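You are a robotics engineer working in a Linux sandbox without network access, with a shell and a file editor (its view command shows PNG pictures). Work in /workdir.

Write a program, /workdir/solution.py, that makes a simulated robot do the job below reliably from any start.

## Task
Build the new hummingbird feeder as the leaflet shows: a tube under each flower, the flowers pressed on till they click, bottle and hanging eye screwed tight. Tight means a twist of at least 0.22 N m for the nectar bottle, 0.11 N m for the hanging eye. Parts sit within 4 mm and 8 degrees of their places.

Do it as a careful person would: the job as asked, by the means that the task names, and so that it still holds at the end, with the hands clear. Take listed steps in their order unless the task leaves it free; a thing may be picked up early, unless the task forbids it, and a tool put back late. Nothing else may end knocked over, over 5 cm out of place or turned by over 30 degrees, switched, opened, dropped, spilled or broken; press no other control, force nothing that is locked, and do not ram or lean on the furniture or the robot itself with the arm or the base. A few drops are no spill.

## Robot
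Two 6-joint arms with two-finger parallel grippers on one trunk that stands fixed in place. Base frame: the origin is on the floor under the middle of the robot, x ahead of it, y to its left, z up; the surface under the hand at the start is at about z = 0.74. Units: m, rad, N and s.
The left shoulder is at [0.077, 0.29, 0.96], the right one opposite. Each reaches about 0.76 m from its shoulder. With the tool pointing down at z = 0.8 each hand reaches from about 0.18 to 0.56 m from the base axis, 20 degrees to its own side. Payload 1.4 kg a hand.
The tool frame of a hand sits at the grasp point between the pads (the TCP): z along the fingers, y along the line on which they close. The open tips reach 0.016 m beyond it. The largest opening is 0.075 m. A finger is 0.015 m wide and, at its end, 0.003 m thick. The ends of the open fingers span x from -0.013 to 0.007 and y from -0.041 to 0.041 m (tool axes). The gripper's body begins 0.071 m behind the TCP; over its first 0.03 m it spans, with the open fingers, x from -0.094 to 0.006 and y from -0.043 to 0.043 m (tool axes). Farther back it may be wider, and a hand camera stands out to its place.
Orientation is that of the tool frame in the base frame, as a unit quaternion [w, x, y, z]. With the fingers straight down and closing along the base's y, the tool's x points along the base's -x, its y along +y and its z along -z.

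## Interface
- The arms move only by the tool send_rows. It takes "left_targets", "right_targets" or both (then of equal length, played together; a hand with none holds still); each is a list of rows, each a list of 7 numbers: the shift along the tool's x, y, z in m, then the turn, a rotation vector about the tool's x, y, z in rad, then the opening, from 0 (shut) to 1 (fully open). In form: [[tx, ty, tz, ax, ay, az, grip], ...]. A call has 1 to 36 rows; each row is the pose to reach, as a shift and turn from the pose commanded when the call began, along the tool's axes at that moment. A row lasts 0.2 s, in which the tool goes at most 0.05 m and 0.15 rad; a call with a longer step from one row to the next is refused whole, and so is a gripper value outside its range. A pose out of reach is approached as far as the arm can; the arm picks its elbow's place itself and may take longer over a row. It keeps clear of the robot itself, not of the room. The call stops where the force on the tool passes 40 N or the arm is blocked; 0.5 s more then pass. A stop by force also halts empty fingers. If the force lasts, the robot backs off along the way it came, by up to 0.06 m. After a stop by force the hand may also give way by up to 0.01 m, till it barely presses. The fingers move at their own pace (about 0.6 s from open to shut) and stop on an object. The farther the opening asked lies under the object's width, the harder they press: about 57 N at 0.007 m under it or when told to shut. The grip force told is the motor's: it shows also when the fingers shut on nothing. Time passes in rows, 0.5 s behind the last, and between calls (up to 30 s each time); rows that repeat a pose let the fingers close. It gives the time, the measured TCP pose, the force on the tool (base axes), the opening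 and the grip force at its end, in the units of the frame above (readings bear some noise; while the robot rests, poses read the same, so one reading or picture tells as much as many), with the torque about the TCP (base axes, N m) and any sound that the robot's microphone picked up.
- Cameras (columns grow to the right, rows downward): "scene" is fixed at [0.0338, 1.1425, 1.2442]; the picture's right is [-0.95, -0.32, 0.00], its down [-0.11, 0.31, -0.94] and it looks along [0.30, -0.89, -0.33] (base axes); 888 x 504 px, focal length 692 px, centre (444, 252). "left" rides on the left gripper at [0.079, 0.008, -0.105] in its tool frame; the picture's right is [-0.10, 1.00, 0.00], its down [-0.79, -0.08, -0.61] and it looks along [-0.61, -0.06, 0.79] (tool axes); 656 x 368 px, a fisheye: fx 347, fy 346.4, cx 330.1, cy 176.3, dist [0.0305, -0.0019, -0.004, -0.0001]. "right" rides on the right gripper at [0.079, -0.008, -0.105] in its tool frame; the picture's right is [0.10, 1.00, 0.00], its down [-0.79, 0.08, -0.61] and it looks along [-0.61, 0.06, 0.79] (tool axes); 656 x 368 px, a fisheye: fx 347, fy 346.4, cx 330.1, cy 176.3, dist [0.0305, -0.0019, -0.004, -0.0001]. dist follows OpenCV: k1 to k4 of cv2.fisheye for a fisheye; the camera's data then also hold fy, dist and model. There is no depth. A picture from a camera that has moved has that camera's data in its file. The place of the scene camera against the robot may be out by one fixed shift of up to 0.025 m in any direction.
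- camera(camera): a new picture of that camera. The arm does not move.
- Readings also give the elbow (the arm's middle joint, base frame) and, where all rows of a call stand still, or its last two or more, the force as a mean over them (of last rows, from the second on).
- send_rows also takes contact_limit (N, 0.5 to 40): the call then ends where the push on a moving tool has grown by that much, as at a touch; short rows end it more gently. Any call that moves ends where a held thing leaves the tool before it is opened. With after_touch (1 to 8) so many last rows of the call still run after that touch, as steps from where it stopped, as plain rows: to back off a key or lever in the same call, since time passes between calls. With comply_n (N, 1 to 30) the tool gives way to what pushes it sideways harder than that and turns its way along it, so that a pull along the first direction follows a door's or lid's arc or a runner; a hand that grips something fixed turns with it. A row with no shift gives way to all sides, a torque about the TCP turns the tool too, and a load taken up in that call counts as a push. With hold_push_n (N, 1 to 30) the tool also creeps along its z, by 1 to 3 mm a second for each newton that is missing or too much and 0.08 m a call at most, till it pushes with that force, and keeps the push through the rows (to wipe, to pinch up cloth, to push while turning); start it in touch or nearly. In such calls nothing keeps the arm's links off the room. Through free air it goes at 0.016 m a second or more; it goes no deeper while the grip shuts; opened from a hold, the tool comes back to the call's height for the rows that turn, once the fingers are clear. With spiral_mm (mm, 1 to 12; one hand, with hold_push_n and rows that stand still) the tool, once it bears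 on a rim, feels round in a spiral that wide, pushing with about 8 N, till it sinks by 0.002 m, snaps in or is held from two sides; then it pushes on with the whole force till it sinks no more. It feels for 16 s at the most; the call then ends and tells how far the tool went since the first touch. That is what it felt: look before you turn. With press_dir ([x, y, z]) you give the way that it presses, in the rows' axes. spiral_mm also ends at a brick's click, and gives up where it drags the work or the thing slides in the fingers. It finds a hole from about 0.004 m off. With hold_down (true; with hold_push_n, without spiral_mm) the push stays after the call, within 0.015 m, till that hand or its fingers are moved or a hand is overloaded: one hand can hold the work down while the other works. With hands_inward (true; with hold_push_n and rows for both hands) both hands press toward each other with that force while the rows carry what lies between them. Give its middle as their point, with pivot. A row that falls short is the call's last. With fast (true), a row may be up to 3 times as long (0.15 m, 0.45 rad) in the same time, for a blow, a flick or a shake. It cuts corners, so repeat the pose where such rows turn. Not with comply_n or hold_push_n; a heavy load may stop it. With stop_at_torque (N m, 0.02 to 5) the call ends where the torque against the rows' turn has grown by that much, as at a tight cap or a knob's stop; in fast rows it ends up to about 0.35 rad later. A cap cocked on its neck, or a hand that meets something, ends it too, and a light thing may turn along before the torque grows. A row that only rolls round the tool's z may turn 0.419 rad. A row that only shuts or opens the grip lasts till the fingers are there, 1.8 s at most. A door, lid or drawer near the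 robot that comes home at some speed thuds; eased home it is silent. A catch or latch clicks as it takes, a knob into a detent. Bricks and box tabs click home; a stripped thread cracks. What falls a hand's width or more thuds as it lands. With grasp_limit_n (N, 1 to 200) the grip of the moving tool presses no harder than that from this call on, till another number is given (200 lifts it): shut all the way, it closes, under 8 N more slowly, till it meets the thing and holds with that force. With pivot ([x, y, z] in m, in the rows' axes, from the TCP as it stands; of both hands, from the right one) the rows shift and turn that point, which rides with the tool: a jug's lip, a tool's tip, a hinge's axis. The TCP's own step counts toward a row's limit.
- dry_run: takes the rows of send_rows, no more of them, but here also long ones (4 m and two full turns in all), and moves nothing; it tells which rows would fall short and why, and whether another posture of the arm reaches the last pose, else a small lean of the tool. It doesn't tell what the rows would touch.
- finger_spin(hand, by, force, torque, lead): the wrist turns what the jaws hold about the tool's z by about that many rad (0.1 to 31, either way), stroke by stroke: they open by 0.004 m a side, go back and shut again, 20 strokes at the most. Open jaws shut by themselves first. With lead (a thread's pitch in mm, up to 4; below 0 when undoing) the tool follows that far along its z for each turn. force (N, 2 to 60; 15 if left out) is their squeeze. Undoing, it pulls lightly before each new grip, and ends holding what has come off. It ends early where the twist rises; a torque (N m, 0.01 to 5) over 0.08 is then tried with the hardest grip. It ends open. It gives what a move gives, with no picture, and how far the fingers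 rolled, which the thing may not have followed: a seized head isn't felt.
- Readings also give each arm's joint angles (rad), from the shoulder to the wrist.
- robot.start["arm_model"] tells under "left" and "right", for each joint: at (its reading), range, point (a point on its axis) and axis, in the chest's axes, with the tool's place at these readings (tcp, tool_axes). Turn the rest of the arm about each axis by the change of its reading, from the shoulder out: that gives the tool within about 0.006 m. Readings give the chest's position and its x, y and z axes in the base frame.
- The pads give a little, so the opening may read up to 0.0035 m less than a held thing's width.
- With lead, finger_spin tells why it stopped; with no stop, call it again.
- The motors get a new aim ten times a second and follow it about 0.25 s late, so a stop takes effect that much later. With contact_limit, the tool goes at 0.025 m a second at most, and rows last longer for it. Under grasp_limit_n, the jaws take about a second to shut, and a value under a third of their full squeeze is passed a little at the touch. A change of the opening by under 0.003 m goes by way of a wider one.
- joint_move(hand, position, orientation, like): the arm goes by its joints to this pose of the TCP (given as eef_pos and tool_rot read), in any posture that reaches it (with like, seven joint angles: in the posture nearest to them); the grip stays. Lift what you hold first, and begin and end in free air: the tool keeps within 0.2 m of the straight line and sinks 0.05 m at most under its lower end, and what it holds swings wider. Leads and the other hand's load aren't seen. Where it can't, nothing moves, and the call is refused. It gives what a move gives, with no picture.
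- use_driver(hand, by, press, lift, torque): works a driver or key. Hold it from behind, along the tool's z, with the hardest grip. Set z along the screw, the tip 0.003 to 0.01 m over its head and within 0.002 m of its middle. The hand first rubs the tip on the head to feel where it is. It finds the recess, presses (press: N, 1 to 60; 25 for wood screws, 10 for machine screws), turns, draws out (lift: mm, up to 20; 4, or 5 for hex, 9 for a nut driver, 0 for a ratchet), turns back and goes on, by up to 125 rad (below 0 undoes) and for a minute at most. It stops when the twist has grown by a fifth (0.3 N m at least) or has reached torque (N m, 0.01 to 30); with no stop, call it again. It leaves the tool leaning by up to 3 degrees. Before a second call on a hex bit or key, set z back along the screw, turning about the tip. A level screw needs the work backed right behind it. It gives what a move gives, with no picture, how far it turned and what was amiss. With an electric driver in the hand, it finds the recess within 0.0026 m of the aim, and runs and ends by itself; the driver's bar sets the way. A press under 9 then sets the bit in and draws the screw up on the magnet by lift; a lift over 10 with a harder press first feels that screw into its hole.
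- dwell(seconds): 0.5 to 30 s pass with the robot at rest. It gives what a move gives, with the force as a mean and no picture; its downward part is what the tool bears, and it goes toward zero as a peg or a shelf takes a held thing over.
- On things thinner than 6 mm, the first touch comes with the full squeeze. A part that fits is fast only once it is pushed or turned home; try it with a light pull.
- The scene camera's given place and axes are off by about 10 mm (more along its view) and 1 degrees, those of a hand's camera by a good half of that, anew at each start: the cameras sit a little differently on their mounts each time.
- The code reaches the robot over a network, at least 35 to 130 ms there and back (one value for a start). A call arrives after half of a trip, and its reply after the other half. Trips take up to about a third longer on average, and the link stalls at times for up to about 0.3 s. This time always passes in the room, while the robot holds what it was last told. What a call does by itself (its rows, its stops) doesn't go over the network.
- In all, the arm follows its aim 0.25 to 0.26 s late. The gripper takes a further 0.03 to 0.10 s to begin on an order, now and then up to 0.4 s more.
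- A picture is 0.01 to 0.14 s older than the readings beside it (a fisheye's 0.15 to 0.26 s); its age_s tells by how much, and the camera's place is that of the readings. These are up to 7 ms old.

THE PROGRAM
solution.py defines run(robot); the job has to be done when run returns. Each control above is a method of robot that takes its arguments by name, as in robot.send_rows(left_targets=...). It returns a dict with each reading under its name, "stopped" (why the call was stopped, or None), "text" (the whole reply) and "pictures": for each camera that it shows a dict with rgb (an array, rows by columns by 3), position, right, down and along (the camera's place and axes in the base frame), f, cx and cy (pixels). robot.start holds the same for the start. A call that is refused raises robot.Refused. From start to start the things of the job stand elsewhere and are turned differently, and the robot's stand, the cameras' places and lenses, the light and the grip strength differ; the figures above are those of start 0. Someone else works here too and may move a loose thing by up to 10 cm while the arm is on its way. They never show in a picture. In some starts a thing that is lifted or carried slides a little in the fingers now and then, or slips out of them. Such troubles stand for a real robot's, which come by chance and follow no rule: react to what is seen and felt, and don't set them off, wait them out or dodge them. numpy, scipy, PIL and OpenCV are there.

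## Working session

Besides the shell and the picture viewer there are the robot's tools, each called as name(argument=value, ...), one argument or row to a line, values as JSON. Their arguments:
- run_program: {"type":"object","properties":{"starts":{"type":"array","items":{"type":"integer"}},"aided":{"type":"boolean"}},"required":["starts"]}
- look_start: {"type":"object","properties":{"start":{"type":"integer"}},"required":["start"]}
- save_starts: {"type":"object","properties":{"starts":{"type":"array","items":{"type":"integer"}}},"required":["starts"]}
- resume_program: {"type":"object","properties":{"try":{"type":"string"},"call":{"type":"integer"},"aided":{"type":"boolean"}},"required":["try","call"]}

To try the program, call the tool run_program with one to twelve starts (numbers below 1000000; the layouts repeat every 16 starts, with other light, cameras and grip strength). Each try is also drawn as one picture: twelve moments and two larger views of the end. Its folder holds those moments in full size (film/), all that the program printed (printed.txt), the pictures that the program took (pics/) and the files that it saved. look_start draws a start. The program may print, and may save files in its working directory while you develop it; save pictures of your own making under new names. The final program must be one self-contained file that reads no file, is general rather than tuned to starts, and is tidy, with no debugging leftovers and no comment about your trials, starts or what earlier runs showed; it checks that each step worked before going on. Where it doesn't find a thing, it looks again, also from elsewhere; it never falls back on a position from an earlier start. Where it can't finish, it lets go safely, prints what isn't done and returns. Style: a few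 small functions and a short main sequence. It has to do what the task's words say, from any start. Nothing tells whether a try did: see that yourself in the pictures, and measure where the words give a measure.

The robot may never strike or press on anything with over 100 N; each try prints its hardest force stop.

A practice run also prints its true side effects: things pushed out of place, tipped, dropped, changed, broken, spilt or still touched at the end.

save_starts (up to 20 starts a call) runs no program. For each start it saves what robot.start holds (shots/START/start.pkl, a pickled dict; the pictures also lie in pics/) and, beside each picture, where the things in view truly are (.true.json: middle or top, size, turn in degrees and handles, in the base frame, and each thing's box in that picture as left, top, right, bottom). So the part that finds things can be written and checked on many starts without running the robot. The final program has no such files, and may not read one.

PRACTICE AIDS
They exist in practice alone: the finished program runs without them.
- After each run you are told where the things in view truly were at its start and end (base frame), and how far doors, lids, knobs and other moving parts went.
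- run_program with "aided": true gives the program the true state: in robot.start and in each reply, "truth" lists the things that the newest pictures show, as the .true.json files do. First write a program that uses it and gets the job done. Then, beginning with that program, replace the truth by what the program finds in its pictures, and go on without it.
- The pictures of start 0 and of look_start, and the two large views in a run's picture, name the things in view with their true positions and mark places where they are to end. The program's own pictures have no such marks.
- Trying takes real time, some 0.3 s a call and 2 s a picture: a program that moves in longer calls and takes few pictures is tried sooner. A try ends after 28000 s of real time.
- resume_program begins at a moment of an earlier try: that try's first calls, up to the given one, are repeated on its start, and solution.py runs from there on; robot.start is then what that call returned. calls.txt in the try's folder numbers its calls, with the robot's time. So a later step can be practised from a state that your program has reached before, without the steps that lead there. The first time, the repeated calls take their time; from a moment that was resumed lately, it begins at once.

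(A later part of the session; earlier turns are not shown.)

```bash
cd /workdir; cat lib/p4_world.py
```

```text
# ---------------------------------------------------------------- what is where

# How many there are, the turn after which one looks the same (0: any), the tilts at which it can rest,
# and the patches by which it is spotted: colours, height on its axis and size in mm.
Kind = namedtuple('Kind', 'count period tilts patches')
KINDS = {
    'basin': Kind(1, 2 * pi / 5, (0,), [((WHITE,), 22, 150)]),
    'cover': Kind(1, 2 * pi / 5, (0,), [((RED,), 5, 115)]),
    'bottle': Kind(1, 0, (0, pi / 2, 1.2, 0.85), [((GLASS,), 60, 60), ((RED,), 99, 26), ((RED,), 6, 22)]),
    'moat': Kind(1, 0, (0, pi, 1.41), [((BLUE, NAVY), 13, 47)]),
    'ring': Kind(1, 0, (0,), [((BLACK,), 3, 26)]),
    'perch': Kind(5, pi, (0, 1.54), [((GREEN,), 33, 25)]),
    'rack': Kind(2, pi, (0,), [((WOOD, GREEN), 12, 110)]),
    'board': Kind(1, pi, (0,), [((WOOD,), 6, 95)]),
    'flower': Kind(5, 2 * pi / 5, (0, pi, 1.3), [((YELLOW,), 12, 26)]),
    'eye': Kind(1, pi, (0, 1.72), [((BRASS, YELLOW), 20, 20)]),
    'tube': Kind(5, 0, (0, 1.43, pi), [((WHITE,), 19, 16)]),
}
WOODEN = ('rack', 'board')
CELL, MAP_CORNER, MAP_CELLS = 0.005, np.array([0.1, -0.8]), (170, 320)
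MAP_POINTS = np.dstack([np.indices(MAP_CELLS).transpose(1, 2, 0) * CELL + MAP_CORNER, np.full(MAP_CELLS, TABLE_Z)])

# Spreads of a pose: shifts in mm, then turns in mrad.
STANDING, FALLEN = (3, 3, 0.1, 3, 3, 50), (3, 3, 2, 90, 90, 70)
IN_HAND, SEATED = (2, 2, 2, 40, 60, 40), (1.5, 1.5, 2, 20, 20, 30)
OFFSETS, PLAY = np.array([12, 15, 22, 40, 30, 45]) * MM, np.array([4, 3, 3, 5, 6, 6]) * MM
# In the middle of its workspace the tool's position reads about right, whatever the joints' offsets.
Q_MIDDLE = np.array([0, 0.3, 1.8, 1.05, 0, 0])
MIDDLE = {side: forward(side, Q_MIDDLE)[:3, 3] for side in SHOULDER}


def adjoint(origin, R=np.eye(3)):
    """Takes a shift and a turn about the origin, in the axes R, to a twist about the base's origin."""
    return np.block([[R, skew(origin) @ R], [0 * R, R]])


def spread(sigmas, pivot=(0, 0, 0)):
    root = adjoint(pivot) * np.array(sigmas) * MM
    return root @ root.T


def twisted(T, twist):
    return pose(T[:3, 3] + twist[:3] + np.cross(twist[3:], T[:3, 3]), rot(twist[3:]) @ T[:3, :3])


def resting(kind, tilt, yaw, xy, floor=TABLE_Z):
    """The pose of a part that rests at this tilt with its middle over xy."""
    T = turn(z=yaw) @ turn(y=tilt)
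    return at(*(xy - T[:2, :3] @ MESH[kind].middle), floor - apply(T, MESH[kind].corners)[:, 2].min()) @ T


class Body:
    """A rigid thing whose pose on its parent (the table, a hand or the basin) is estimated."""

    def __init__(self, world, kind, parent, T, sigmas, doubt=1.0):
        self.world, self.kind, self.mesh = world, kind, MESH.get(kind)
        self.cells = world.enrol(self, 6)
        self.seen, self.quality, self.credit, self.fast = False, 0.0, 0, False
        self.put(parent, T, sigmas, doubt)

    def put(self, parent, T, sigmas, doubt=1.0, pivot=None):
        """Set the pose anew; sigmas tell how far a nudge may move it, doubt how much of that it is off now."""
        self.parent, self.T = parent, T.copy()
        middle = T[:3, :3] @ self.mesh.middle if self.mesh else np.zeros(3)
        self.nudge = spread(sigmas, middle if pivot is None else pivot - T[:3, 3])
        if self.kind in KINDS and not KINDS[self.kind].period:
            spin = np.r_[0, 0, 0, T[:3, 2]]
            across = np.eye(6) - np.outer(spin, spin)
            self.nudge = across @ self.nudge @ across
        self.world.P[self.cells] = self.world.P[:, self.cells] = 0
        self.loosen(doubt)

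    def loosen(self, share):
        self.world.P[np.ix_(self.cells, self.cells)] += self.nudge * share ** 2

    def pose(self):
        return self.parent.pose() @ self.T if self.parent else self.T.copy()

    def middle(self):
        return apply(self.pose(), [self.mesh.middle])[0]

    def motion(self):
        """The body's twist for each error in the estimate."""
        A = self.parent.motion() if self.parent else np.zeros((6, len(self.world.P)))
        A[:, self.cells] = adjoint(self.pose()[:3, 3], self.pose()[:3, :3] @ self.T[:3, :3].T)
        return A

    def correct(self, change):
        self.T = pose(self.T[:3, 3] + change[:3], rot(change[3:]) @ self.T[:3, :3])


class Hand:
    """Where a tool truly is: the joint readings plus their estimated offsets and play."""

    def __init__(self, world, side, q, offsets, mount):
        self.world, self.side, self.q = world, side, q
        self.cells, self.error = world.enrol(self, 15), np.r_[offsets, np.zeros(9)]
        world.P[self.cells, self.cells] = np.r_[OFFSETS, PLAY, [0.003] * 3] ** 2
        self.camera = Body(world, 'camera', self, mount, (6, 4, 6, 8, 8, 8))
        self.parts = [Body(world, kind, self, np.eye(4), np.zeros(6)) for kind in ('finger', 'thumb', 'palm')]
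        self.moved(q, FULL_OPENING)

    def read(self, reply):
        self.moved(read_joints(reply, self.side), reply[self.side + '_width'])

    def moved(self, q, width):
        travel, play, P = abs(q - self.q), self.cells[6:12], self.world.P
        kept = np.exp(-travel * [12, 1, 1, 6, 12, 12] - 0.3 * travel.sum() - 0.01)
        P[play] *= kept[:, None]
        P[:, play] *= kept
        P[play, play] += (1 - kept ** 2) * PLAY ** 2
        self.q, self.width = q, width
        self.correct(np.r_[np.zeros(6), self.error[6:12] * (kept - 1), np.zeros(3)])
        for finger, sign in zip(self.parts, (1, -1)):
            finger.put(self, at(y=sign * self.width / 2), (0.3, 1.5, 0.3, 10, 2, 2), 0.3)

    def pose(self):
        return self.T

    def true_pose(self, q):
        return at(*self.shift) @ forward(self.side, q + self.error[:6] + self.error[6:12])

    def joints_for(self, T):
        return inverse(self.side, at(*-self.shift) @ T) - self.error[:6] - self.error[6:12]

    def motion(self):
        J, A = jacobian(self.side, self.q + self.error[:6], -self.shift), np.zeros((6, len(self.world.P)))
        A[:, self.cells] = np.c_[J, J, np.eye(6, 3)]
        A[:3, self.cells[:6]] -= jacobian(self.side, Q_MIDDLE + self.error[:6], MIDDLE[self.side] - self.shift)[:3]
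        return A

    def correct(self, change):
        self.error += change
        self.shift = self.error[12:] + MIDDLE[self.side] - forward(self.side, Q_MIDDLE + self.error[:6])[:3, 3]
        self.T = self.true_pose(self.q)


class World:
    """One Kalman filter over both arms' errors and every thing's pose, fed by outlines in the pictures."""

    def __init__(self, start):
        self.reset([(side, read_joints(start, side), np.zeros(6), MOUNT[side]) for side in SHOULDER])

    def start_over(self):
        """Forget everything, but begin from what has been learnt of the arms."""
        self.reset([(side, hand.q, hand.error[:6], hand.camera.T) for side, hand in self.hands.items()])

    def reset(self, hands):
        self.P, self.members, self.bare = np.zeros((280, 280)), [], np.zeros(MAP_CELLS, np.uint8)
        self.hands = {hand[0]: Hand(self, *hand) for hand in hands}

    def enrol(self, member, size):
        cells = np.setdiff1d(np.arange(len(self.P)), [cell for other in self.members for cell in other.cells])[:size]
        self.members.append(member)
        return cells

    def forget(self, body):
        self.members = [member for member in self.members if member is not body]

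    def things(self, *kinds):
        return [body for body in self.members if isinstance(body, Body) and body.kind in (kinds or KINDS)]

    def observe(self, hand, picture, search=()):
        """Correct the estimate by a picture; also look in it for missing things of the kinds in search."""
        self.track(picture, hand, hand.parts[:2])
        for body in self.things():
            body.seen = False
        self.track(picture, hand, [body for body in self.in_view(hand) if body.kind in KINDS])
        if search:
            for kind in search:
                self.discover(picture, hand, kind)
            self.map_table(picture, hand)

    def in_view(self, hand):
        view, shown = inv(hand.camera.pose()), []
        for body in self.things():
            if in_frame(project(apply(view @ body.pose(), body.mesh.corners))).any():
                shown.append(body)
        return shown + hand.parts

    def scene(self, hand, bodies):
        view = inv(hand.camera.pose())
        return [(body.mesh, view @ body.pose()) for body in bodies]

    def track(self, picture, hand, bodies):
        if not bodies:
            return
        others = [body for body in self.in_view(hand) if body not in bodies]
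        found = zip(bodies, contours(self.scene(hand, bodies), self.scene(hand, others)))
        for body, contour in sorted(found, key=lambda pair: -len(pair[1].points)):
            if len(contour.points) >= 12:
                self.follow(picture, hand, body, contour)

    def follow(self, picture, hand, body, contour):
        """Fit one body; if it clearly lies farther off than the estimate allows, it has been nudged."""
        A = body.motion() - hand.camera.motion()
        expected, own = A @ self.P @ A.T, A[:, body.cells]
        match = picture.match(contour, body.pose(), hand.camera.pose(), expected + own @ body.nudge @ own.T)
        nudged = np.linalg.solve(np.eye(6) + match.weight @ expected, match.weight @ match.twist) @ match.twist > 25
        body.quality, body.seen = match.quality, match.quality > (0.58 if nudged else 0.45)
        if body.seen:
            body.loosen(1.0 if nudged else 0.04)
            if not body.credit and not body.parent:
                free = body.cells[[0, 1, 2, 5]]
                self.P[free, free] += [0.1, 0.1, 1e-4 * (body.kind in ('bottle', 'eye')), 0.1 * (body.nudge[5, 5] > 1e-4)]
            body.credit = min(body.credit + 1, 2)
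            self.absorb(A, match)
        elif body.kind in KINDS:
            pixels = project(apply(inv(hand.camera.pose()) @ body.pose(), contour.points)) - 2 * contour.normals
            if picture.belief(pixels, contour.outside, contour.inside).mean() > 0.3 or body.credit < 2:
                body.credit = max(body.credit - 1, 0)
            if not body.credit and not body.parent and not self.riders(body):
                self.forget(body)
        return match

    def absorb(self, A, match):
        PA = self.P @ A.T
        gain = PA @ inv(np.eye(6) + match.weight @ A @ PA)
        self.P -= gain @ match.weight @ PA.T
        self.P = (self.P + self.P.T) / 2
        for member in self.members:
            member.correct(gain[member.cells] @ match.pull)

    def riders(self, parent):
        return [body for body in self.things() if body.parent is parent]

    def blobs(self, picture, hand, kind):
        """Viewing rays to the kind's patches that no known thing explains, each with the patch's height."""
        camera, unexplained = hand.camera.pose(), np.ones(SIZE[::-1], np.uint8)
        for body in self.in_view(hand):
            for _, rings in PIECES[body.kind] if (body.kind in WOODEN) == (kind in WOODEN) else ():
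                pixels = project(apply(inv(camera) @ body.pose(), rings.reshape(-1, 3) * MM))
                hull = cv2.convexHull(pixels.round().astype(np.int32))
                cv2.polylines(cv2.fillConvexPoly(unexplained, hull, 0), [hull], True, 0, 3)
        for colours, height, size in KINDS[kind].patches:
            tried = []
            for odds in (0.3, 3):
                mask = cv2.morphologyEx(picture.mask(colours, odds) & unexplained, cv2.MORPH_OPEN, np.ones((2, 2)))
                _, _, stats, centres = cv2.connectedComponentsWithStats(cv2.morphologyEx(mask, cv2.MORPH_CLOSE, np.ones((3, 3))))
                for area, ray in zip(stats[1:, 4], pixel_rays(centres[1:]) @ camera[:3, :3].T):
                    distance = (TABLE_Z + min(height, 50) * MM - camera[2, 3]) / min(ray[2], -1e-3)
                    x, y, _ = camera[:3, 3] + ray * distance
                    fits = 0.55 < np.sqrt(area) * distance / FOCAL[0] / (size * MM) < 1.6
                    if fits and area > 50 and 0.13 < x < 0.85 and abs(y) < 0.75 and all(norm(ray - r) > 0.01 for r in tried):
                        tried.append(ray)
                        yield ray, height * MM

    def floor_under(self, kind, tilt, xy):
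        if kind == 'perch' and not tilt:
            return TABLE_Z + 0.004
        for other in self.things('cover') + self.things('basin', *WOODEN) if MESH[kind].radius < 0.04 else ():
            top, (x, y, _) = other.mesh.corners.max(0), apply(inv(other.pose()), [[*xy, TABLE_Z]])[0]
            if other.kind in WOODEN and abs(x) < top[0] and abs(y) < top[1]:
                return TABLE_Z + top[2]
            if other.kind not in WOODEN and np.hypot(x, y) < 0.075:
                return other.pose()[2, 3] + 0.004
        return TABLE_Z

    def rest_on_ray(self, kind, tilt, yaw, eye, ray, height):
        """The resting pose that has the point at this height of its axis on the ray."""
        floor, T = TABLE_Z, resting(kind, tilt, yaw, 0, 0)
        point = apply(T, [[0, 0, height]])[0]
        for _ in range(2):
            xy = (eye + ray * (floor + point[2] - eye[2]) / ray[2] - point)[:2]
            floor = self.floor_under(kind, tilt, xy)
        return at(*xy, floor) @ T

    def guesses(self, picture, camera, kind, tilt, ray, height):
        period = KINDS[kind].period if tilt in (0, pi) else 2 * pi
        yaws = np.arange(0, period - 0.01, pi / 10) if period else [0]
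        poses = np.array([self.rest_on_ray(kind, tilt, yaw, camera[:3, 3], ray, height) for yaw in yaws])
        likeness = picture.likeness(MESH[kind], inv(camera) @ poses)
        return [poses[k] for k in np.argsort(-likeness)[:4] if likeness[k] > 0.3]

    def best_fit(self, picture, hand, mesh, poses, sigmas, gone=()):
        """Fit rough guesses to the picture, keep refining the best, and give its quality and pose."""
        camera, others = hand.camera.pose(), ()
        A = inv(adjoint(poses[0][:3, 3])) @ hand.camera.motion()
        sigmas = np.hypot(sigmas, np.sqrt(np.diag(A @ self.P @ A.T)) / MM)
        for scale, keep in ((1.0, 3), (0.5, 1), (0.25, 1)):
            fits = []
            for T in poses:
                contour, = contours([(mesh, inv(camera) @ T)], others)
                if len(contour.points) >= 16:
                    middle = apply(T, [mesh.middle])[0]
                    doubt = spread([3 + 200 * mesh.radius] * 2 + [1, *sigmas[3:5], 200], middle)
                    doubt[:3, :3] += np.outer(*[unit(middle - camera[:3, 3]) * sigmas[2] * MM] * 2)
                    match = picture.match(contour, T, camera, doubt * scale ** 2)
                    fits.append((match.quality, twisted(T, match.twist)))
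            fits = sorted(fits, key=lambda fit: -fit[0])[:keep]
            if not fits or fits[0][0] < 0.25:
                return 0, None
            poses, others = [T for _, T in fits], self.scene(hand, [body for body in self.in_view(hand) if body not in gone])
        return fits[0]

    def discover(self, picture, hand, kind):
        """Try each resting pose of a missing kind on each unexplained patch, and admit what fits."""
        for ray, height in self.blobs(picture, hand, kind) if self.lacks(kind) else ():
            best = 0.55, None, 0
            for tilt in KINDS[kind].tilts if self.lacks(kind) else ():
                poses = self.guesses(picture, hand.camera.pose(), kind, tilt, ray, height) if best[0] < 0.85 else []
                if poses:
                    quality, T = self.best_fit(picture, hand, MESH[kind], poses, FALLEN if tilt % pi else STANDING)
                    best = max(best, (quality - 0.08 * bool(tilt), T, tilt), key=lambda fit: fit[0])
            if best[1] is not None:
                self.admit(picture, hand, kind, *best[1:])

    def relocate(self, picture, hand, basin):
        """Look for a basin that has been moved, with all that it carries, around where it was."""
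        riders, steps = self.riders(basin), np.arange(-0.12, 0.121, 0.01)
        top = next((body for body in riders if body.kind == 'cover'), basin)
        poses = np.array([at(x, y) @ top.pose() for x, y in product(steps, steps)])
        guess = poses[picture.likeness(top.mesh, inv(hand.camera.pose()) @ poses).argmax()]
        poses = [guess @ turn(z=yaw) for yaw in np.linspace(-0.5, 0.5, 5)]
        quality, T = self.best_fit(picture, hand, top.mesh, poses, STANDING, [basin] + riders)
        if quality > 0.6:
            yaw = heading(basin.T) + wrap(heading(T) - heading(guess), 2 * pi / 5)
            basin.put(None, at(*T[:2, 3], TABLE_Z) @ turn(z=yaw), STANDING)
            basin.credit = 0
            self.track(picture, hand, [basin] + riders)

    def probe(self, picture, hand, kind, parent, T):
        """Admit a part if the picture clearly shows one at this pose."""
        body = Body(self, kind, parent, inv(parent.pose()) @ T, SEATED)
        self.track(picture, hand, [body])
        if body.quality < 0.65:
            self.forget(body)

    def lacks(self, kind):
        return len(self.things(kind)) < KINDS[kind].count

    def admit(self, picture, hand, kind, T, tilt):
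        middle, eye = apply(T, [MESH[kind].middle])[0], hand.camera.pose()[:3, 3]
        yaw = np.arctan2(T[1, 2], T[0, 2]) if tilt % pi else heading(T @ turn(y=-tilt))
        T = self.rest_on_ray(kind, lean(T) if tilt % pi else tilt, yaw, eye, middle - eye, MESH[kind].middle[2])
        if all(norm(other.pose()[:3, 3] - T[:3, 3]) > 0.013 for other in self.things(kind)):
            self.track(picture, hand, [Body(self, kind, None, T, FALLEN if tilt % pi else STANDING)])

    def map_table(self, picture, hand):
        """Mark the places where the bare table shows."""
        pixels = project(apply(inv(hand.camera.pose()), MAP_POINTS)).astype('f')
        table = cv2.erode(picture.mask([TABLE], 1), np.ones((3, 3)))
        self.bare |= cv2.morphologyEx(cv2.remap(table, pixels, None, cv2.INTER_NEAREST), cv2.MORPH_OPEN, np.ones((3, 3)))
```

```bash
cd /workdir; cat lib/p5_plan.py
```

```text
# ---------------------------------------------------------------- planning

TIP_CORNERS = np.array([[0.006, 0, 0.016], [-0.005, 0, 0.016]])
LENS = np.array([0.0795, 0, -0.1055])
ALL_ROUND = np.arange(24) * pi / 12

# How a part is held: the height on its axis, the directions in which the pads may close and its width there (mm).
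HOLDS = {
    'basin': [(57, ALL_ROUND, 18)],
    'cover': [(14.5, ALL_ROUND, 37.6)],
    'tube': [(26, ALL_ROUND, 14.3)],
    'flower': [(14, np.arange(10) * pi / 5, 30)],
    'perch': [(36, (0, pi), 7.7), (36, (pi / 2, -pi / 2), 56)],
    'ring': [(3, ALL_ROUND, 35.5)],
    'bottle': [(76, ALL_ROUND, 56)],
    'moat': [(21, ALL_ROUND, 51.5)],
    'eye': [(26, (pi / 2, -pi / 2), 5), (26, (0, pi), 28)],
}
Grasp = namedtuple('Grasp', 'T width tilt')
Plan = namedtuple('Plan', 'cost body side grasp opening goal')


def robot_dots():
    """The robot's own plate and shoulders."""
    plate = product((0.09, 0.12, 0.15), np.arange(-0.45, 0.46, 0.01), (0.81, 0.835, 0.86))
    posts = [(x + dx, y + dy, z) for x, y, _ in SHOULDER.values() for dx, dy in arc(0.075) for z in np.arange(0.87, 1.1, 0.02)]
    return np.array([*plate, *posts]) + [0.008, 0, 0]


def unknown_dots(world):
    """A steep hill over every large place far back where neither bare table nor a known thing has shown."""
    unknown = cv2.morphologyEx(1 - world.bare, cv2.MORPH_CLOSE, np.ones((5, 5))) & (1 - footprints(world.things(), 0.02))
    unknown = cv2.morphologyEx(unknown, cv2.MORPH_OPEN, np.ones((11, 11)))
    unknown[(MAP_POINTS[..., 0] < 0.5) | (abs(MAP_POINTS[..., 1]) > 0.52)] = 0
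    height = cv2.distanceTransform(unknown, cv2.DIST_L2, 3) * CELL * 3
    return (MAP_POINTS + height[..., None] * [0, 0, 1])[(height > 0) & (height < 0.3)][::3]


def footprints(bodies, margin):
    taken = np.zeros(MAP_CELLS, np.uint8)
    for body in bodies:
        cells = ((apply(body.pose(), body.mesh.dots)[:, :2] - MAP_CORNER) / CELL).round().astype(int)
        taken[tuple(np.clip(cells, 0, np.array(MAP_CELLS) - 1).T)] = 1
    return (cv2.distanceTransform(1 - taken, cv2.DIST_L2, 3) * CELL <= margin).astype(np.uint8)


def obstacles(world, moving=None):
    """Dots on everything but the thing that is being moved and what rides on it."""
    fixed = [body for body in world.things() if not moving or moving not in (body, body.parent)]
    return np.vstack([robot_dots(), unknown_dots(world), *[apply(body.pose(), body.mesh.dots) for body in fixed]])


def hand_clearance(T, opening, dots):
    """The gap between the dots and the fingers, palm and camera of a hand at T."""
    x, y, z = apply(inv(T), dots).T
    y = abs(y) - opening / 2
    thickness = np.interp(z, (-0.06, -0.011, 0.016), (0.026, 0.0076, 0.003))
    fingers = np.max([x - 0.006, z - 0.016, -0.06 - z, 0.7 * (z - x - 0.021), -y - 0.01, y - thickness], 0)
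    y = y + opening / 2
    palm = np.max([x - 0.006, -0.094 - x, z + 0.06, -0.25 - z, y - 0.05], 0)
    camera = np.sqrt((x - np.clip(x, 0, LENS[0])) ** 2 + np.maximum(y - 0.008, 0) ** 2 + (z - LENS[2]) ** 2) - 0.018
    over_table = apply(T, [LENS, (-0.094, 0, -0.066)])[:, 2] - TABLE_Z - [0.014, 0]
    return min(fingers.min(), palm.min() - 0.003, camera.min() - 0.003, over_table.min())


def load_clearance(T, mesh, dots):
    x, y, z = apply(inv(T), dots).T
    return np.max([np.hypot(x, y) - norm(mesh.corners[:, :2], axis=1).max(), -z, z - 2 * mesh.middle[2]], 0).min()


def grasps(kind, T):
    """Tool poses that hold a part at pose T, with the pads closing level."""
    floor = apply(T, MESH[kind].corners)[:, 2].min()
    for height, directions, width in HOLDS[kind]:
        point = apply(T, [[0, 0, height * MM]])[0]
        for x, y, z in np.c_[np.cos(directions), np.sin(directions)] @ T[:3, :2].T:
            for tilt in np.radians(np.arange(-56, 57, 7)) if abs(z) < 0.14 else ():
                tool = at(*point) @ turn(z=np.arctan2(-x, y)) @ turn(y=-tilt) @ DOWN @ at(0.001 - 0.003 * np.sin(tilt), 0, -0.009)
                lift = max(floor, TABLE_Z) + 0.001 - apply(tool, TIP_CORNERS)[:, 2].min()
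                yield Grasp(at(z=max(lift, 0)) @ tool, width * MM, tilt)


def backed_off(T, distance):
    return at(*unit([0, 0, 1] - T[:3, 2]) * distance) @ T


def strain(hand, T):
    """A cost that grows near the arm's limits and is endless beyond them."""
    q = hand.joints_for(T)
    cost = 0.1 * q[..., 5] ** 2 + np.maximum(0.3 - slack(q), 0) * 2 + np.maximum(0.9 - q[..., 2], 0) * 1.5
    return np.where((slack(q) > 0.06) & (q[..., 2] > 0.42), cost, np.inf)


def awkwardness(hand, T):
    """The strain of working at a pose, which also grows with the tool's tilt."""
    return strain(hand, T) + 0.2 * strain(hand, at(z=0.02) @ T) + (np.arctan2(-T[..., 2, 0], -T[..., 2, 2]) - 0.15) ** 2


def reachable_grasps(hand, kind, T):
    options = list(grasps(kind, T))
    costs = awkwardness(hand, np.reshape([grasp.T for grasp in options], (-1, 4, 4)))
    return [grasp for grasp, cost in zip(options, costs) if cost < np.inf]


def crowding(clearance):
    return np.inf if clearance < 0.001 else 3 * max(1 - clearance / 0.012, 0) ** 2


def plan_transfer(world, body, start, goals, dots):
    """The easiest arm, grasp and goal (by its index) for moving a part from a pose to one of the goals."""
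    best = Plan(np.inf, *[None] * 5)
    for hand in world.hands.values():
        options = reachable_grasps(hand, body.kind, start)
        if not options:
            continue
        picks = np.array([grasp.T for grasp in options])
        places = goals @ inv(start) @ picks[:, None]
        costs = (awkwardness(hand, picks) + [10 * grasp.width for grasp in options])[:, None] + awkwardness(hand, places)
        for tried, k in enumerate(np.argsort(costs.min(1))):
            if costs[k].min() + 0.02 * tried >= best.cost:
                break
            width = options[k].width
            tight, opening = min((crowding(hand_clearance(picks[k], width + spare, dots)) + risk, width + spare)
                                 for spare, risk in ((0.009, 2), (0.013, 0.6), (0.019, 0)))
            for g in np.argsort(costs[k])[:30]:
                if costs[k, g] + tight < best.cost - 0.05:
                    cost = costs[k, g] + tight + crowding(2 * hand_clearance(at(z=0.005) @ places[k, g], width + 0.01, dots))
                    best = cheapest([best, Plan(cost, body, hand.side, options[k], opening, g)])
    return best if best.body else None


def cheapest(plans):
    return min(filter(None, plans), key=lambda plan: plan.cost, default=None)


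def table_poses(world, body, centre):
    """Poses in which the part could rest on free places near a point."""
    tilts = [tilt for tilt in KINDS[body.kind].tilts if tilt == 0 or 1.25 < tilt < 2]
    return np.array([resting(body.kind, tilt, yaw, spot)
                     for spot, tilt, yaw in product(free_spots(world, body, centre), tilts, ALL_ROUND[::2])])


def easiest_stop(world, hand, body, stops):
    """Of some poses on the table, the one in which the hand best puts down what it holds."""
    dots = obstacles(world, body)
    return min(stops, key=lambda stop: strain(hand, stop @ inv(body.T)) + (stop @ inv(body.T))[2, 2] * 3
               + crowding(hand_clearance(stop @ inv(body.T), hand.width + 0.01, dots) + 0.004))


def plan_relay(world, body, stops, goals, dots):
    """The transfer to one of the stops from which the part gets to a goal most easily."""
    plans = []
    for k, stop in enumerate(stops):
        first = plan_transfer(world, body, body.pose(), stop[None], dots)
        second = first and plan_transfer(world, body, stop, goals, dots)
        if second:
            wobbly = body.kind in ('tube', 'perch') and lean(stop) < 0.5 < lean(body.pose())
            plans.append(first._replace(cost=first.cost + second.cost + 5 * wobbly, goal=k))
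        if len(plans) > 11:
            break
    return cheapest(plans)


def turned_about(axis, T, angles):
    """The pose T turned clockwise about the vertical through a point, by each of the angles."""
    return np.array([at(*axis) @ turn(z=-angle) @ at(*-axis) for angle in angles]) @ T


def sweep(hand, axis, T):
    """How far a hand at T can turn clockwise about the vertical through a point, up to half a turn."""
    angles = np.linspace(0, 3.1, 32)
    return angles[max(np.cumprod(strain(hand, turned_about(axis, T, angles)) < 0.7).sum() - 1, 0)]


def plan_stroke(world, body):
    """The arm and grasp with which a part on its thread can be turned farthest."""
    plans, axis = [], body.pose()[:3, 3]
    for hand, grasp in product(world.hands.values(), grasps(body.kind, upright(body.pose()))):
        if 0.1 < grasp.tilt < 0.8 and strain(hand, grasp.T) < 0.8 and strain(hand, backed_off(grasp.T, 0.02)) < np.inf:
            cost = 2 * abs(grasp.tilt - 0.24) + 10 * grasp.width + 3 * norm((hand.T - grasp.T)[:3, 3]) - sweep(hand, axis, grasp.T)
            plans.append(Plan(cost, body, hand.side, grasp, max(grasp.width, 0.028) + 0.019, 0))
    return cheapest(plans)


def stretched(hand, T, most=0.5):
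    """Joint angles for a pose, with the tool leant outward about its tip by as much as reach demands."""
    axis = np.cross([0, 0, 1], unit((SHOULDER[hand.side] - T[:3, 3]) * [1, 1, 0]))
    for tilt in np.arange(0, most, 0.04):
        q = hand.joints_for(pose(T[:3, 3], rot(axis * tilt) @ T[:3, :3]))
        if slack(q) > 0.025 and q[2] > 0.36:
            return q
    return np.full(6, np.nan)


def straight(hand, start, end, step):
    """Joint angles along the straight way between two tool poses."""
    shift, spin = end[:3, 3] - start[:3, 3], rotvec(end @ inv(start))
    shares = np.linspace(0, 1, int(max(norm(shift) / step, norm(spin) / 0.09)) + 2)[1:]
    return np.array([stretched(hand, pose(start[:3, 3] + shift * s, rot(spin * s) @ start[:3, :3])) for s in shares])


def raised(hand, T, height):
    """Joint angles for the pose lifted to a height, and drawn in toward the shoulder if reach demands."""
    inward = unit((SHOULDER[hand.side] - T[:3, 3]) * [1, 1, 0])
    for draw in np.arange(0, 0.25, 0.01):
        q = stretched(hand, at(*inward[:2] * draw, max(height - T[2, 3], 0)) @ T, 0.05 + 5 * draw)
        if slack(q) > 0:
            break
    return q


def plan_route(world, hand, end, opening, load):
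    """The lowest way up, across and down that keeps the hand and its load well clear of everything."""
    dots, best = obstacles(world, load), (-np.inf, None)

    def clearance(T):
        return min(hand_clearance(T, opening, dots), load_clearance(T @ load.T, load.mesh, dots) if load else 1)

    ends = [(T[:3, 3], clearance(T)) for T in (hand.T, end)]
    for height in min(hand.T[2, 3], end[2, 3]) + np.arange(0, 0.3, 0.025):
        corners = [hand.q, raised(hand, hand.T, height), raised(hand, end, height), stretched(hand, end)]
        if np.isnan(corners).any():
            continue
        path = np.vstack([np.linspace(a, b, int(abs((b - a) * [1.3, 1.3, 1, 1, 1, 0.7]).max() / 0.085) + 2)
                          for a, b in zip(corners, corners[1:])])
        margin = min(clearance(T) - min(0.02, *[gap + 0.15 * norm(T[:3, 3] - p) - 0.003 for p, gap in ends])
                     for T in map(hand.true_pose, path))
        best = max(best, (margin, path), key=lambda pair: pair[0])
        if margin > 0:
            break
    return best[1]


def free_spots(world, body, centre, count=8):
    """Places on the bare table with room around them for the body, the nearest to a point first."""
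    others = [other for other in world.things() if body not in (other, other.parent)]
    table = cv2.morphologyEx(world.bare | footprints(world.things(), 0.02), cv2.MORPH_CLOSE, np.ones((7, 7)))
    radius = norm(body.mesh.corners[:, :2], axis=1).max()
    room = (cv2.distanceTransform(table, cv2.DIST_L2, 3) * CELL > max(0.75 * radius, 0.06)) & (footprints(others, max(radius + 0.02, 0.05)) == 0)
    points, spots = MAP_POINTS[room][:, :2], []
    while len(points) and len(spots) < count:
        spots.append(points[norm(points - centre, axis=1).argmin()])
        points = points[norm(points - spots[-1], axis=1) > 0.04]
    return spots
```

```bash
cd /workdir; cat lib/p6_arm.py
```

```text
# ---------------------------------------------------------------- moving an arm

FRICTION = np.array([8, 23, 15, 17, 16, 13]) * MM
STIFFNESS = np.array([80, 80, 80, 40, 10, 10])


class Mishap(Exception):
    """A step did not work out."""


class Hopeless(Exception):
    """A step cannot be done at all."""


class Arm:
    """Moves one hand to true poses, leading each joint by as much as its friction holds it back."""

    def __init__(self, robot, world, side):
        self.robot, self.world, self.side = robot, world, side
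        self.command, self.opening = self.hand.q, FULL_OPENING
        self.sag, self.kick, self.heard = np.zeros(6), FRICTION * 1.25, ''

    @property
    def hand(self):
        return self.world.hands[self.side]

    @property
    def load(self):
        return next(iter(self.world.riders(self.hand)), None)

    def send(self, commands, **options):
        """Play joint commands as rows; steps that are too long for a row are split."""
        path = [self.command]
        for q in np.clip(commands, Q_LOW + [0, 0, 0.3, 0.01, 0.01, 0.01], Q_HIGH - 0.01):
            step = inv(forward(self.side, path[-1])) @ forward(self.side, q)
            rows = max(norm(step[:3, 3]) / 0.045, norm(rotvec(step)) / 0.14, abs(q - path[-1]).max() / 0.2)
            path += list(np.linspace(path[-1], q, int(rows) + 2)[1:])
        for first in range(1, len(path), 36):
            steps = [inv(forward(self.side, self.command)) @ forward(self.side, q) for q in path[first:first + 36]]
            rows = [[*T[:3, 3].tolist(), *rotvec(T).tolist(), float(self.opening / FULL_OPENING)] for T in steps]
            reply = self.robot.send_rows(**{self.side + '_targets': rows}, **options)
            self.command = path[first + len(rows) - 1]
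            self.hand.read(reply)
            self.heard += str(reply.get('heard', ''))
            if reply['stopped'] or 'out of reach' in reply['text']:
                self.rest()
                if options:
                    break
                raise Mishap(reply['stopped'] or 'a pose was out of reach')
        return reply

    def rest(self):
        """Command the pose that the hand is in."""
        T, self.command = forward(self.side, self.hand.q), self.hand.q
        orientation = np.roll(Rotation.from_matrix(T[:3, :3]).as_quat(), 1)
        with suppress(self.robot.Refused):
            self.hand.read(self.robot.joint_move(hand=self.side, position=T[:3, 3].tolist(), orientation=orientation.tolist()))

    def follow(self, path, hold=2, relax=True, push=0.0, twist=0.0, **options):
        """Go along joint angles, while the load bears down with a push (N) and clockwise with a twist (N m)."""
        if path is None or np.isnan(path).any():
            raise Mishap('there is no way to that pose')
        path = np.vstack([self.hand.q, path])
        lead, commands = np.zeros(6), []
        for before, q in zip(path, path[1:]):
            lead = np.clip(lead + (q - before) / 0.0015, -1, 1)
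            commands.append(q + self.sag + lead * FRICTION + self.effort(q, push, twist) * (not relax))
        end = path[-1] + self.sag + self.effort(path[-1], push, twist)
        return self.send(commands + [end + lead * FRICTION] * hold + [end] * relax, **options)

    def effort(self, q, push, twist):
        """How far the command must lie beyond the joints for such a push and twist."""
        if not push:
            return 0
        q = q + self.hand.error[:6]
        foot = forward(self.side, q) @ (self.load.T if self.load else at(z=0.016))
        return -np.array([0, 0, push, 0, 0, twist]) @ jacobian(self.side, q, foot[:3, 3]) / STIFFNESS

    def turn(self, axis, angle, **options):
        angles = np.linspace(0, angle, int(angle / 0.1) + 2)[1:]
        return self.follow(self.hand.joints_for(turned_about(axis, self.hand.T, angles)), relax=False, **options)

    def swing(self, T):
        """Turn the wrist to a pose nearby, while the fingertips keep to the straight way."""
        ends = self.hand.q, self.hand.joints_for(T)
        steps = int(abs(ends[1] - ends[0]).max() / 0.12) + 2
        poses = np.array([self.hand.true_pose(q) for q in np.linspace(*ends, steps)])
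        poses[:, :3, 3] = np.linspace(self.hand.T[:3, 3], T[:3, 3], steps)
        self.follow([stretched(self.hand, T) for T in poses[1:]])

    def stir(self, push):
        """Lead the load's lower end round in a widening spiral with the wrist, while it bears down."""
        q = self.hand.q
        J = jacobian(self.side, q + self.hand.error[:6], self.load.pose()[:3, 3] - self.hand.shift)
        middle = q + self.sag + self.effort(q, push, 0) - np.sign(J[2]) * FRICTION * [0, 1, 0.5, 0, 0, 0]
        shares = np.linspace(0, 1, 32)
        swings = np.c_[np.cos(shares * 8 * pi), np.sin(shares * 8 * pi)] * (FRICTION[3:5] + shares[:, None] * [0.018, 0.03])
        self.send([*(middle + np.pad(swings, ((0, 0), (3, 1)))), middle, middle])

    def move(self, T, step=0.01, **options):
        return self.follow(straight(self.hand, self.hand.T, T, step), **options)

    def travel(self, T):
        self.follow(plan_route(self.world, self.hand, T, max(self.opening, self.hand.width), self.load))
        self.learn_sag()

    def learn_sag(self):
        self.sag += 0.25 * np.clip(self.command - self.sag - self.hand.q, -0.01, 0.01) * [0, 1, 1, 1, 0.5, 0]

    def settle(self, T, point, across=0.0005, height=0.0012):
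        """Bring a point of the tool to where it is at T: by the whole arm, then by small kicks of the wrist."""
        for attempt in range(12):
            here = apply(self.hand.T, [point])[0]
            shift, spin = apply(T, [point])[0] - here, rotvec(T @ inv(self.hand.T))
            if attempt < 6 and (abs(shift[2]) > height * (1 + attempt / 6) or norm(shift) > 0.004 or norm(spin[:2]) > 0.03):
                self.move(T)
                self.learn_sag()
            elif norm(shift[:2]) > across or abs(spin[2]) > 0.012:
                J = jacobian(self.side, self.hand.q + self.hand.error[:6], here - self.hand.shift)[[0, 1, 5], 3:]
                self.flick(np.r_[0, 0, 0, np.clip(np.linalg.solve(J, [*shift[:2], spin[2]]), -0.04, 0.04)])
            else:
                break

    def flick(self, wanted):
        wanted = wanted * (abs(wanted) > [1, 1, 1, 0.001, 0.0015, 0.003])
        before = self.hand.q
        self.send([before + self.sag + np.sign(wanted) * self.kick + np.clip(1.5 * wanted, -0.015, 0.015) + wanted,
                   before + self.sag + wanted])
        short = np.sign(wanted) * (before + wanted - self.hand.q)
        self.kick = np.clip(self.kick + np.clip(0.7 * short, -0.002, 0.002), 0.7 * FRICTION, 2 * FRICTION)

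    def grip(self, opening):
        self.opening = min(opening, FULL_OPENING)
        self.send([self.command] * 2)

    def look(self, search=()):
        picture = Picture(self.robot.camera(camera=self.side)['pictures'][self.side]['rgb'])
        self.world.observe(self.hand, picture, search)
        return picture
```

```bash
cd /workdir; cat lib/p7_job.py
```

```text
# ---------------------------------------------------------------- building

# In the leaflet's order: on what each part sits and where, how deep it goes in, and the push (N) that sets it home.
Place = namedtuple('Place', 'host seats depth push')
PLACES = {
    'cover': Place('basin', [at(z=0.028)], 0.037, 3),
    'tube': Place('cover', [T @ at(0.05, 0, -0.017) for T in FIVE], 0.02, 2),
    'flower': Place('tube', [at(z=0.0235)], 0.0085, 8),
    'perch': Place('basin', [T @ at(0.1039, 0, 0.006) for T in FIVE], 0.0145, 3),
    'ring': Place('basin', [at(z=0.05)], 0.015, 2),
    'bottle': Place('basin', [at(z=0.0605)], 0.0045, 3),
    'moat': Place('bottle', [at(z=0.1)], 0.0345, 2),
    'eye': Place('bottle', [at(z=0.131)], 0.0035, 2),
}
# The twist (N m) to be read at the wrist, with a margin for the joints' friction, and how far the thread draws the part in.
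THREADS = {'bottle': (0.5, 0.006), 'eye': (0.32, 0.003)}
Seat = namedtuple('Seat', 'host T')

# Poses of the right hand from which the table is looked over: x, y, z, turn and tilt.
PARK = (0.27, -0.48, 0.97, 0.9, 0)
VIEWS = [(0.30, -0.18, 0.96, 1.4, 0), (0.42, -0.14, 0.97, 0.3, 0.2), (0.36, -0.24, 0.96, -1.2, 0), (0.43, -0.36, 0.97, 0, 0.2)]
WORKPLACE = np.array([0.35, 0.0])
PADS = np.array([0, 0, 0.009])


def view_pose(side, x, y, z, yaw, tilt):
    sign = 1 if side == 'right' else -1
    return at(x, y * sign, z) @ turn(z=yaw * sign) @ turn(y=-tilt) @ DOWN


def seat_pose(seat, height=0.0):
    return upright(seat.host.pose() @ seat.T @ at(z=height))


def offset(body, seat):
    return (body.pose() - seat_pose(seat))[:3, 3]


def sits(body, seat):
    x, y, z = offset(body, seat)
    return np.hypot(x, y) < 0.004 and -0.01 < z < 0.004 and lean(body.pose()) < 0.13


def shoulder_distance(xy):
    return min(norm(xy - shoulder[:2]) for shoulder in SHOULDER.values())


class Builder:
    def __init__(self, robot):
        self.robot, self.world = robot, World(robot.start)
        self.arms = {side: Arm(robot, self.world, side) for side in SHOULDER}
        self.last_place = WORKPLACE

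    @property
    def basin(self):
        return self.world.things('basin')[0]

    def loose(self, *kinds):
        return [body for body in self.world.things(*kinds) if not body.parent]

    def fitted(self, kind):
        return [body for body in self.world.things(kind) if isinstance(body.parent, Body)]

    def seats(self, kind):
        place = PLACES[kind]
        return [Seat(host, T) for host in ([self.basin] if place.host == 'basin' else self.fitted(place.host)) for T in place.seats]

    def open_seats(self, kind):
        return [seat for seat in self.seats(kind) if all(norm(offset(body, seat)[:2]) > 0.02 for body in self.fitted(kind))]

    def missing(self, kind):
        return KINDS[kind].count - sum(body.fast for body in self.fitted(kind))

    # ------------------------------------------------------------ looking

    def park(self, arm):
        T = view_pose(arm.side, *PARK)
        if norm((arm.hand.T - T)[:3, 3]) > 0.04:
            arm.travel(T)

    def use(self, side):
        """The arm of that side, with the other one out of its way."""
        for arm in self.arms.values():
            if arm.side != side:
                self.park(arm)
        return self.arms[side]

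    def survey(self):
        """Look over the table; the arms' offsets are found from its large things first, then everything is."""
        large = ('basin', 'cover', 'ring')
        shots = [(side, arm.hand.q, arm.hand.width, Picture(self.robot.start['pictures'][side]['rgb']))
                 for side, arm in self.arms.items()]
        for side, _, _, picture in shots * 2:
            self.world.observe(self.world.hands[side], picture, large)
        for side, view in [('right', PARK), *product(['left'], VIEWS + [PARK]), *product(['right'], VIEWS[::-1])]:
            arm = self.arms[side]
            arm.opening = 0.008
            with suppress(Mishap):
                arm.travel(view_pose(side, *view))
            shots.append((side, arm.hand.q, arm.hand.width, arm.look(large)))
        self.world.start_over()
        for side, q, width, picture in shots:
            self.world.hands[side].moved(q, width)
            self.world.observe(self.world.hands[side], picture, KINDS)

    def views_of(self, xy):
        """Bring the nearer hand to one view of a place after another."""
        arm = self.use('left' if xy[1] > 0 else 'right')
        bearing = np.arctan2(*(xy - SHOULDER[arm.side][:2])[::-1])
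        for yaw in (0, 1.1, -1.1):
            q = raised(arm.hand, at(*xy, 0.95) @ turn(z=bearing + yaw) @ at(x=-0.07) @ DOWN, 0.95)
            if slack(q) > 0.03 and hand_clearance(arm.hand.true_pose(q), 0.008, obstacles(self.world)) > 0.015:
                arm.opening = 0.008
                arm.travel(arm.hand.true_pose(q))
                yield arm

    def find(self, kind):
        """Make sure that a loose thing of the kind is known: look near the last place of work, then all over."""
        places = np.array([self.last_place, *product((0.27, 0.45, 0.62), (-0.48, -0.16, 0.16, 0.48))])
        views = (arm for xy in sorted(places, key=lambda xy: norm(xy - self.last_place)) for arm in self.views_of(xy))
        while not self.loose(kind):
            arm = next(views, None)
            if not arm:
                raise Hopeless(f'no {kind} is to be seen')
            arm.look(KINDS)

    def inspect(self, kind):
        """See where the basin is now, and which seats for this kind of part are filled."""
        if not self.world.things('basin'):
            return
        for arm in self.views_of(self.basin.T[:2, 3]):
            picture = arm.look()
            if not self.basin.seen:
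                self.world.relocate(picture, arm.hand, self.basin)
            if self.basin.seen:
                for seat in self.open_seats(kind):
                    self.world.probe(picture, arm.hand, kind, self.basin, seat_pose(seat))
                self.world.discover(picture, arm.hand, kind)
        for body in self.fitted(kind):
            if not body.credit:
                self.world.forget(body)

    def confirm(self, arm, body):
        """Look, and insist that the thing shows where it is thought to be."""
        picture = arm.look()
        if not body.seen and body.kind == 'basin':
            self.world.relocate(picture, arm.hand, body)
        if not body.seen:
            if not body.parent and not self.world.riders(body):
                self.world.forget(body)
                self.world.discover(picture, arm.hand, body.kind)
            raise Mishap(f'the {body.kind} does not show where it was')

    # ------------------------------------------------------------ taking and leaving

    def grasp(self, arm, plan):
        """From nearby, steer the open fingers round the part by sight and shut them on it."""
        body, hold = plan.body, inv(plan.body.pose()) @ plan.grasp.T
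        for distance, tolerance in ((0.02, 0.004), (0, 0.002), (0, 0.0013)):
            self.confirm(arm, body)
            arm.settle(backed_off(body.pose() @ hold, distance), PADS, tolerance, max(tolerance, 0.0015))
        arm.grip(plan.grasp.width + 0.005)
        arm.grip(0)
        if not -0.0045 < arm.hand.width - plan.grasp.width < 0.003:
            arm.grip(plan.opening)
            raise Mishap(f'the fingers missed the {body.kind}')
        body.put(arm.hand, inv(arm.hand.T) @ body.pose(), IN_HAND, 0.4, PADS)

    def pick(self, plan):
        arm, self.last_place = self.use(plan.side), plan.grasp.T[:2, 3]
        arm.opening = plan.opening
        arm.travel(backed_off(plan.grasp.T, 0.045))
        self.grasp(arm, plan)
        lift = {'basin': 0.01, 'perch': 0.025}.get(plan.body.kind, 0.018)
        arm.move(arm.hand.true_pose(raised(arm.hand, arm.hand.T, arm.hand.T[2, 3] + lift)), 0.005)
        self.confirm(arm, plan.body)
        return arm

    def release(self, arm, parent, opening=0.0):
        """Stop pushing, open the fingers and draw them back."""
        body = arm.load
        arm.follow([arm.hand.q], hold=0)
        T = body.pose()
        arm.grip(max(arm.hand.width + 0.011, opening))
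        if parent:
            body.put(parent, inv(parent.pose()) @ upright(T), SEATED)
        elif lean(T) < 0.5:
            body.put(None, resting(body.kind, 0, heading(T), T[:2, 3]), STANDING)
        else:
            body.put(None, T, FALLEN)
        arm.move(backed_off(arm.hand.T, 0.025), 0.006)

    def set_down(self, arm, T):
        body, self.last_place = arm.load, T[:2, 3]
        arm.travel(at(z=0.012) @ T @ inv(body.T))
        arm.look()
        arm.settle(at(z=0.004) @ T @ inv(body.T), PADS, 0.004, 0.003)
        arm.move(at(z=(T - body.pose())[2, 3] - 0.001) @ arm.hand.T, 0.002, push=1)
        self.release(arm, None)
        arm.look()

    def tidy_up(self):
        """After a mishap: draw the hands back, and put down what they still hold."""
        for arm in self.arms.values():
            body = arm.load
            if body:
                self.last_place = arm.hand.T[:2, 3]
                arm.grip(0)
                if arm.hand.width < 0.002:
                    self.lose(body)
            if arm.hand.T[2, 3] < 0.93 or arm.load:
                arm.move(arm.hand.true_pose(raised(arm.hand, arm.hand.T, arm.hand.T[2, 3] + 0.04)), 0.006)
            if arm.load:
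                stops = table_poses(self.world, body, (arm.hand.T[:2, 3] + MIDDLE[arm.side][:2]) / 2)
                self.set_down(arm, easiest_stop(self.world, arm.hand, body, stops))

    def lose(self, body):
        if body.kind == 'basin':
            body.put(None, resting('basin', 0, heading(body.pose()), body.pose()[:2, 3]), STANDING)
        else:
            self.world.forget(body)

    # ------------------------------------------------------------ fitting

    def aim(self, arm, seat, height, tolerance):
        """Hold the load's lower end at a height over its seat, going by what the camera shows of both."""
        body = arm.load
        for _ in range(5):
            self.confirm(arm, self.basin if PLACES[body.kind].host != 'bottle' else seat.host)
            if not body.seen:
                raise Mishap(f'the {body.kind} has shifted in the fingers')
            error = (seat_pose(seat, height) - body.pose())[:3, 3]
            if norm(error[:2]) < 1.5 * tolerance and abs(error[2]) < 0.0012 + tolerance:
                break
            if norm(error[:2]) > 0.012:
                arm.travel(seat_pose(seat, height + 0.008) @ inv(body.T))
            else:
                arm.settle(seat_pose(seat, height) @ inv(body.T), body.T[:3, 3], tolerance, 0.0008 + tolerance)

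    def insert(self, arm, seat):
        """Set the load into its seat; where it catches on the rim, stir it there under a light push."""
        body = arm.load
        _, _, depth, push = PLACES[body.kind]
        entry = max(depth - 0.006, 0)
        arm.travel(seat_pose(seat, depth + 0.018) @ inv(body.T))
        self.aim(arm, seat, depth + 0.006, 0.003)
        arm.heard = ''
        for _ in range(4):
            self.aim(arm, seat, depth + 0.002, 0.0005)
            for height, force in ((entry, 1), (0, push)):
                arm.move(seat_pose(seat, height) @ inv(body.T), 0.002 if height == entry else 0.004, push=force)
                note('  down', height, offset(body, seat))
                if offset(body, seat)[2] > height + 0.002:
                    arm.stir(force + 1)
                    note('  stirred', offset(body, seat))
                if offset(body, seat)[2] > height + 0.0025:
                    break
            else:
                arm.look()
                note('  seen', offset(body, seat), lean(body.pose()), body.seen)
                if body.seen and sits(body, seat):
                    return
            arm.look()
            arm.move(at(z=depth + 0.004 - offset(body, seat)[2]) @ arm.hand.T, 0.004)
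        raise Mishap(f'the {body.kind} did not go in')

    def click(self, arm):
        """Press the load on, harder each time, until it is heard to snap."""
        for push in (12, 18, 25):
            if 'snap' not in arm.heard:
                arm.move(at(z=-0.002) @ arm.hand.T, push=push)
        if 'snap' not in arm.heard:
            raise Mishap('the flower did not click')

    def fit(self, kind):
        """Carry one loose part to a seat, or else to a place on the table from which that can be done."""
        period = KINDS[kind].period if kind in ('cover', 'perch') else pi / 12
        seats = [Seat(host, T @ turn(z=yaw)) for host, T in self.open_seats(kind) for yaw in np.arange(0, 6.28, period)]
        if not seats:
            raise Hopeless(f'there is no seat for a {kind}')
        self.find(kind)
        goals = np.array([seat_pose(seat) for seat in seats])
        plan = cheapest(plan_transfer(self.world, body, body.pose(), goals, obstacles(self.world, body)) for body in self.loose(kind))
        if not plan:
            return self.rearrange(kind, goals)
        arm, body, seat = self.pick(plan), plan.body, seats[plan.goal]
        self.insert(arm, seat)
        if kind == 'flower':
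            self.click(arm)
        if kind in THREADS:
            return self.screw(arm)
        self.release(arm, self.basin)
        self.confirm(arm, body)
        note('  after', offset(body, seat), lean(body.pose()), 'q%.2f' % body.quality)
        body.fast = sits(body, seat) or kind == 'flower'

    def rearrange(self, kind, goals):
        for body in self.loose(kind):
            stops = table_poses(self.world, body, np.array([0.42, np.clip(body.T[1, 3], -0.18, 0.18)]))
            plan = plan_relay(self.world, body, stops, goals, obstacles(self.world, body))
            if plan:
                return self.set_down(self.pick(plan), stops[plan.goal])
        raise Hopeless(f'no hand can get at the {kind}')

    def screw(self, arm):
        """Turn the held part by one stroke; once it resists, go on in small steps until the twist is reached."""
        body, (seat,) = arm.load, self.seats(arm.load.kind)
        twist, draw = THREADS[body.kind]
        axis = body.pose()[:3, 3]
        reply = arm.turn(axis, sweep(arm.hand, axis, arm.hand.T), push=4, stop_at_torque=0.4 * twist)
        note('  stroke', reply[arm.side + '_ft_torque'][2], offset(body, seat))
        for _ in range(12 if reply['stopped'] else 0):
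            reply = arm.turn(axis, 0.02, push=10, twist=twist)
            note('  tighten', reply[arm.side + '_ft_torque'][2], heading(arm.hand.T @ DOWN), offset(body, seat))
            if reply[arm.side + '_ft_torque'][2] >= twist:
                body.fast = True
                break
        self.release(arm, self.basin, max(arm.hand.width, 0.028) + 0.019)
        self.confirm(arm, body)
        note('  after', offset(body, seat), lean(body.pose()), 'q%.2f' % body.quality)

    def finish(self, body):
        """Go on with a part that is on its seat but not yet home."""
        plan = plan_stroke(self.world, body)
        if not plan:
            raise Hopeless(f'no hand can get at the {body.kind}')
        arm = self.use(plan.side)
        arm.opening, start = plan.opening, backed_off(plan.grasp.T, 0.02)
        if norm((arm.hand.T - start)[:3, 3]) < 0.025:
            arm.swing(start)
        else:
            arm.travel(start)
        self.grasp(arm, plan)
        self.screw(arm)

    def fetch_basin(self):
        """Bring the basin within easy reach, if it is not and there is room."""
        self.find('basin')
        basin = self.basin
        now = shoulder_distance(basin.T[:2, 3])
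        spots = [xy for xy in free_spots(self.world, basin, WORKPLACE, 2) if shoulder_distance(xy) < now - 0.04 and abs(xy[1]) < 0.17]
        if now > 0.44 and spots:
            stop = resting('basin', 0, heading(basin.T), spots[0])
            plan = plan_transfer(self.world, basin, basin.T, stop[None], obstacles(self.world, basin))
            if plan:
                self.set_down(self.pick(plan), stop)

    def complete(self, kind):
        """Fit all parts of one kind, recovering from mishaps."""
        troubled = False
        for _ in range(KINDS[kind].count + 10 + 20 * (kind in THREADS)):
            try:
                if troubled:
                    self.tidy_up()
                    self.inspect(kind)
                    troubled = False
                if not self.missing(kind):
                    return
                checkpoint(self, kind)
                begun = [body for body in self.fitted(kind) if not body.fast]
                if begun and kind in THREADS:
                    self.finish(begun[0])
                elif begun:
                    begun[0].fast = True
                    note('UNSURE', kind)
                else:
                    if not self.fitted(kind) and not self.fitted('ring'):
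                        self.fetch_basin()
                    self.fit(kind)
            except Mishap as mishap:
                note('MISHAP', mishap)
                troubled = True
        raise Hopeless('it failed too often')


def build(builder, kinds):
    for kind in kinds:
        try:
            builder.complete(kind)
        except Hopeless as reason:
            note('HOPELESS', kind, reason)
    for arm in builder.arms.values():
        builder.park(arm)
    note('END missing', {kind: builder.missing(kind) for kind in PLACES if builder.missing(kind)})
```

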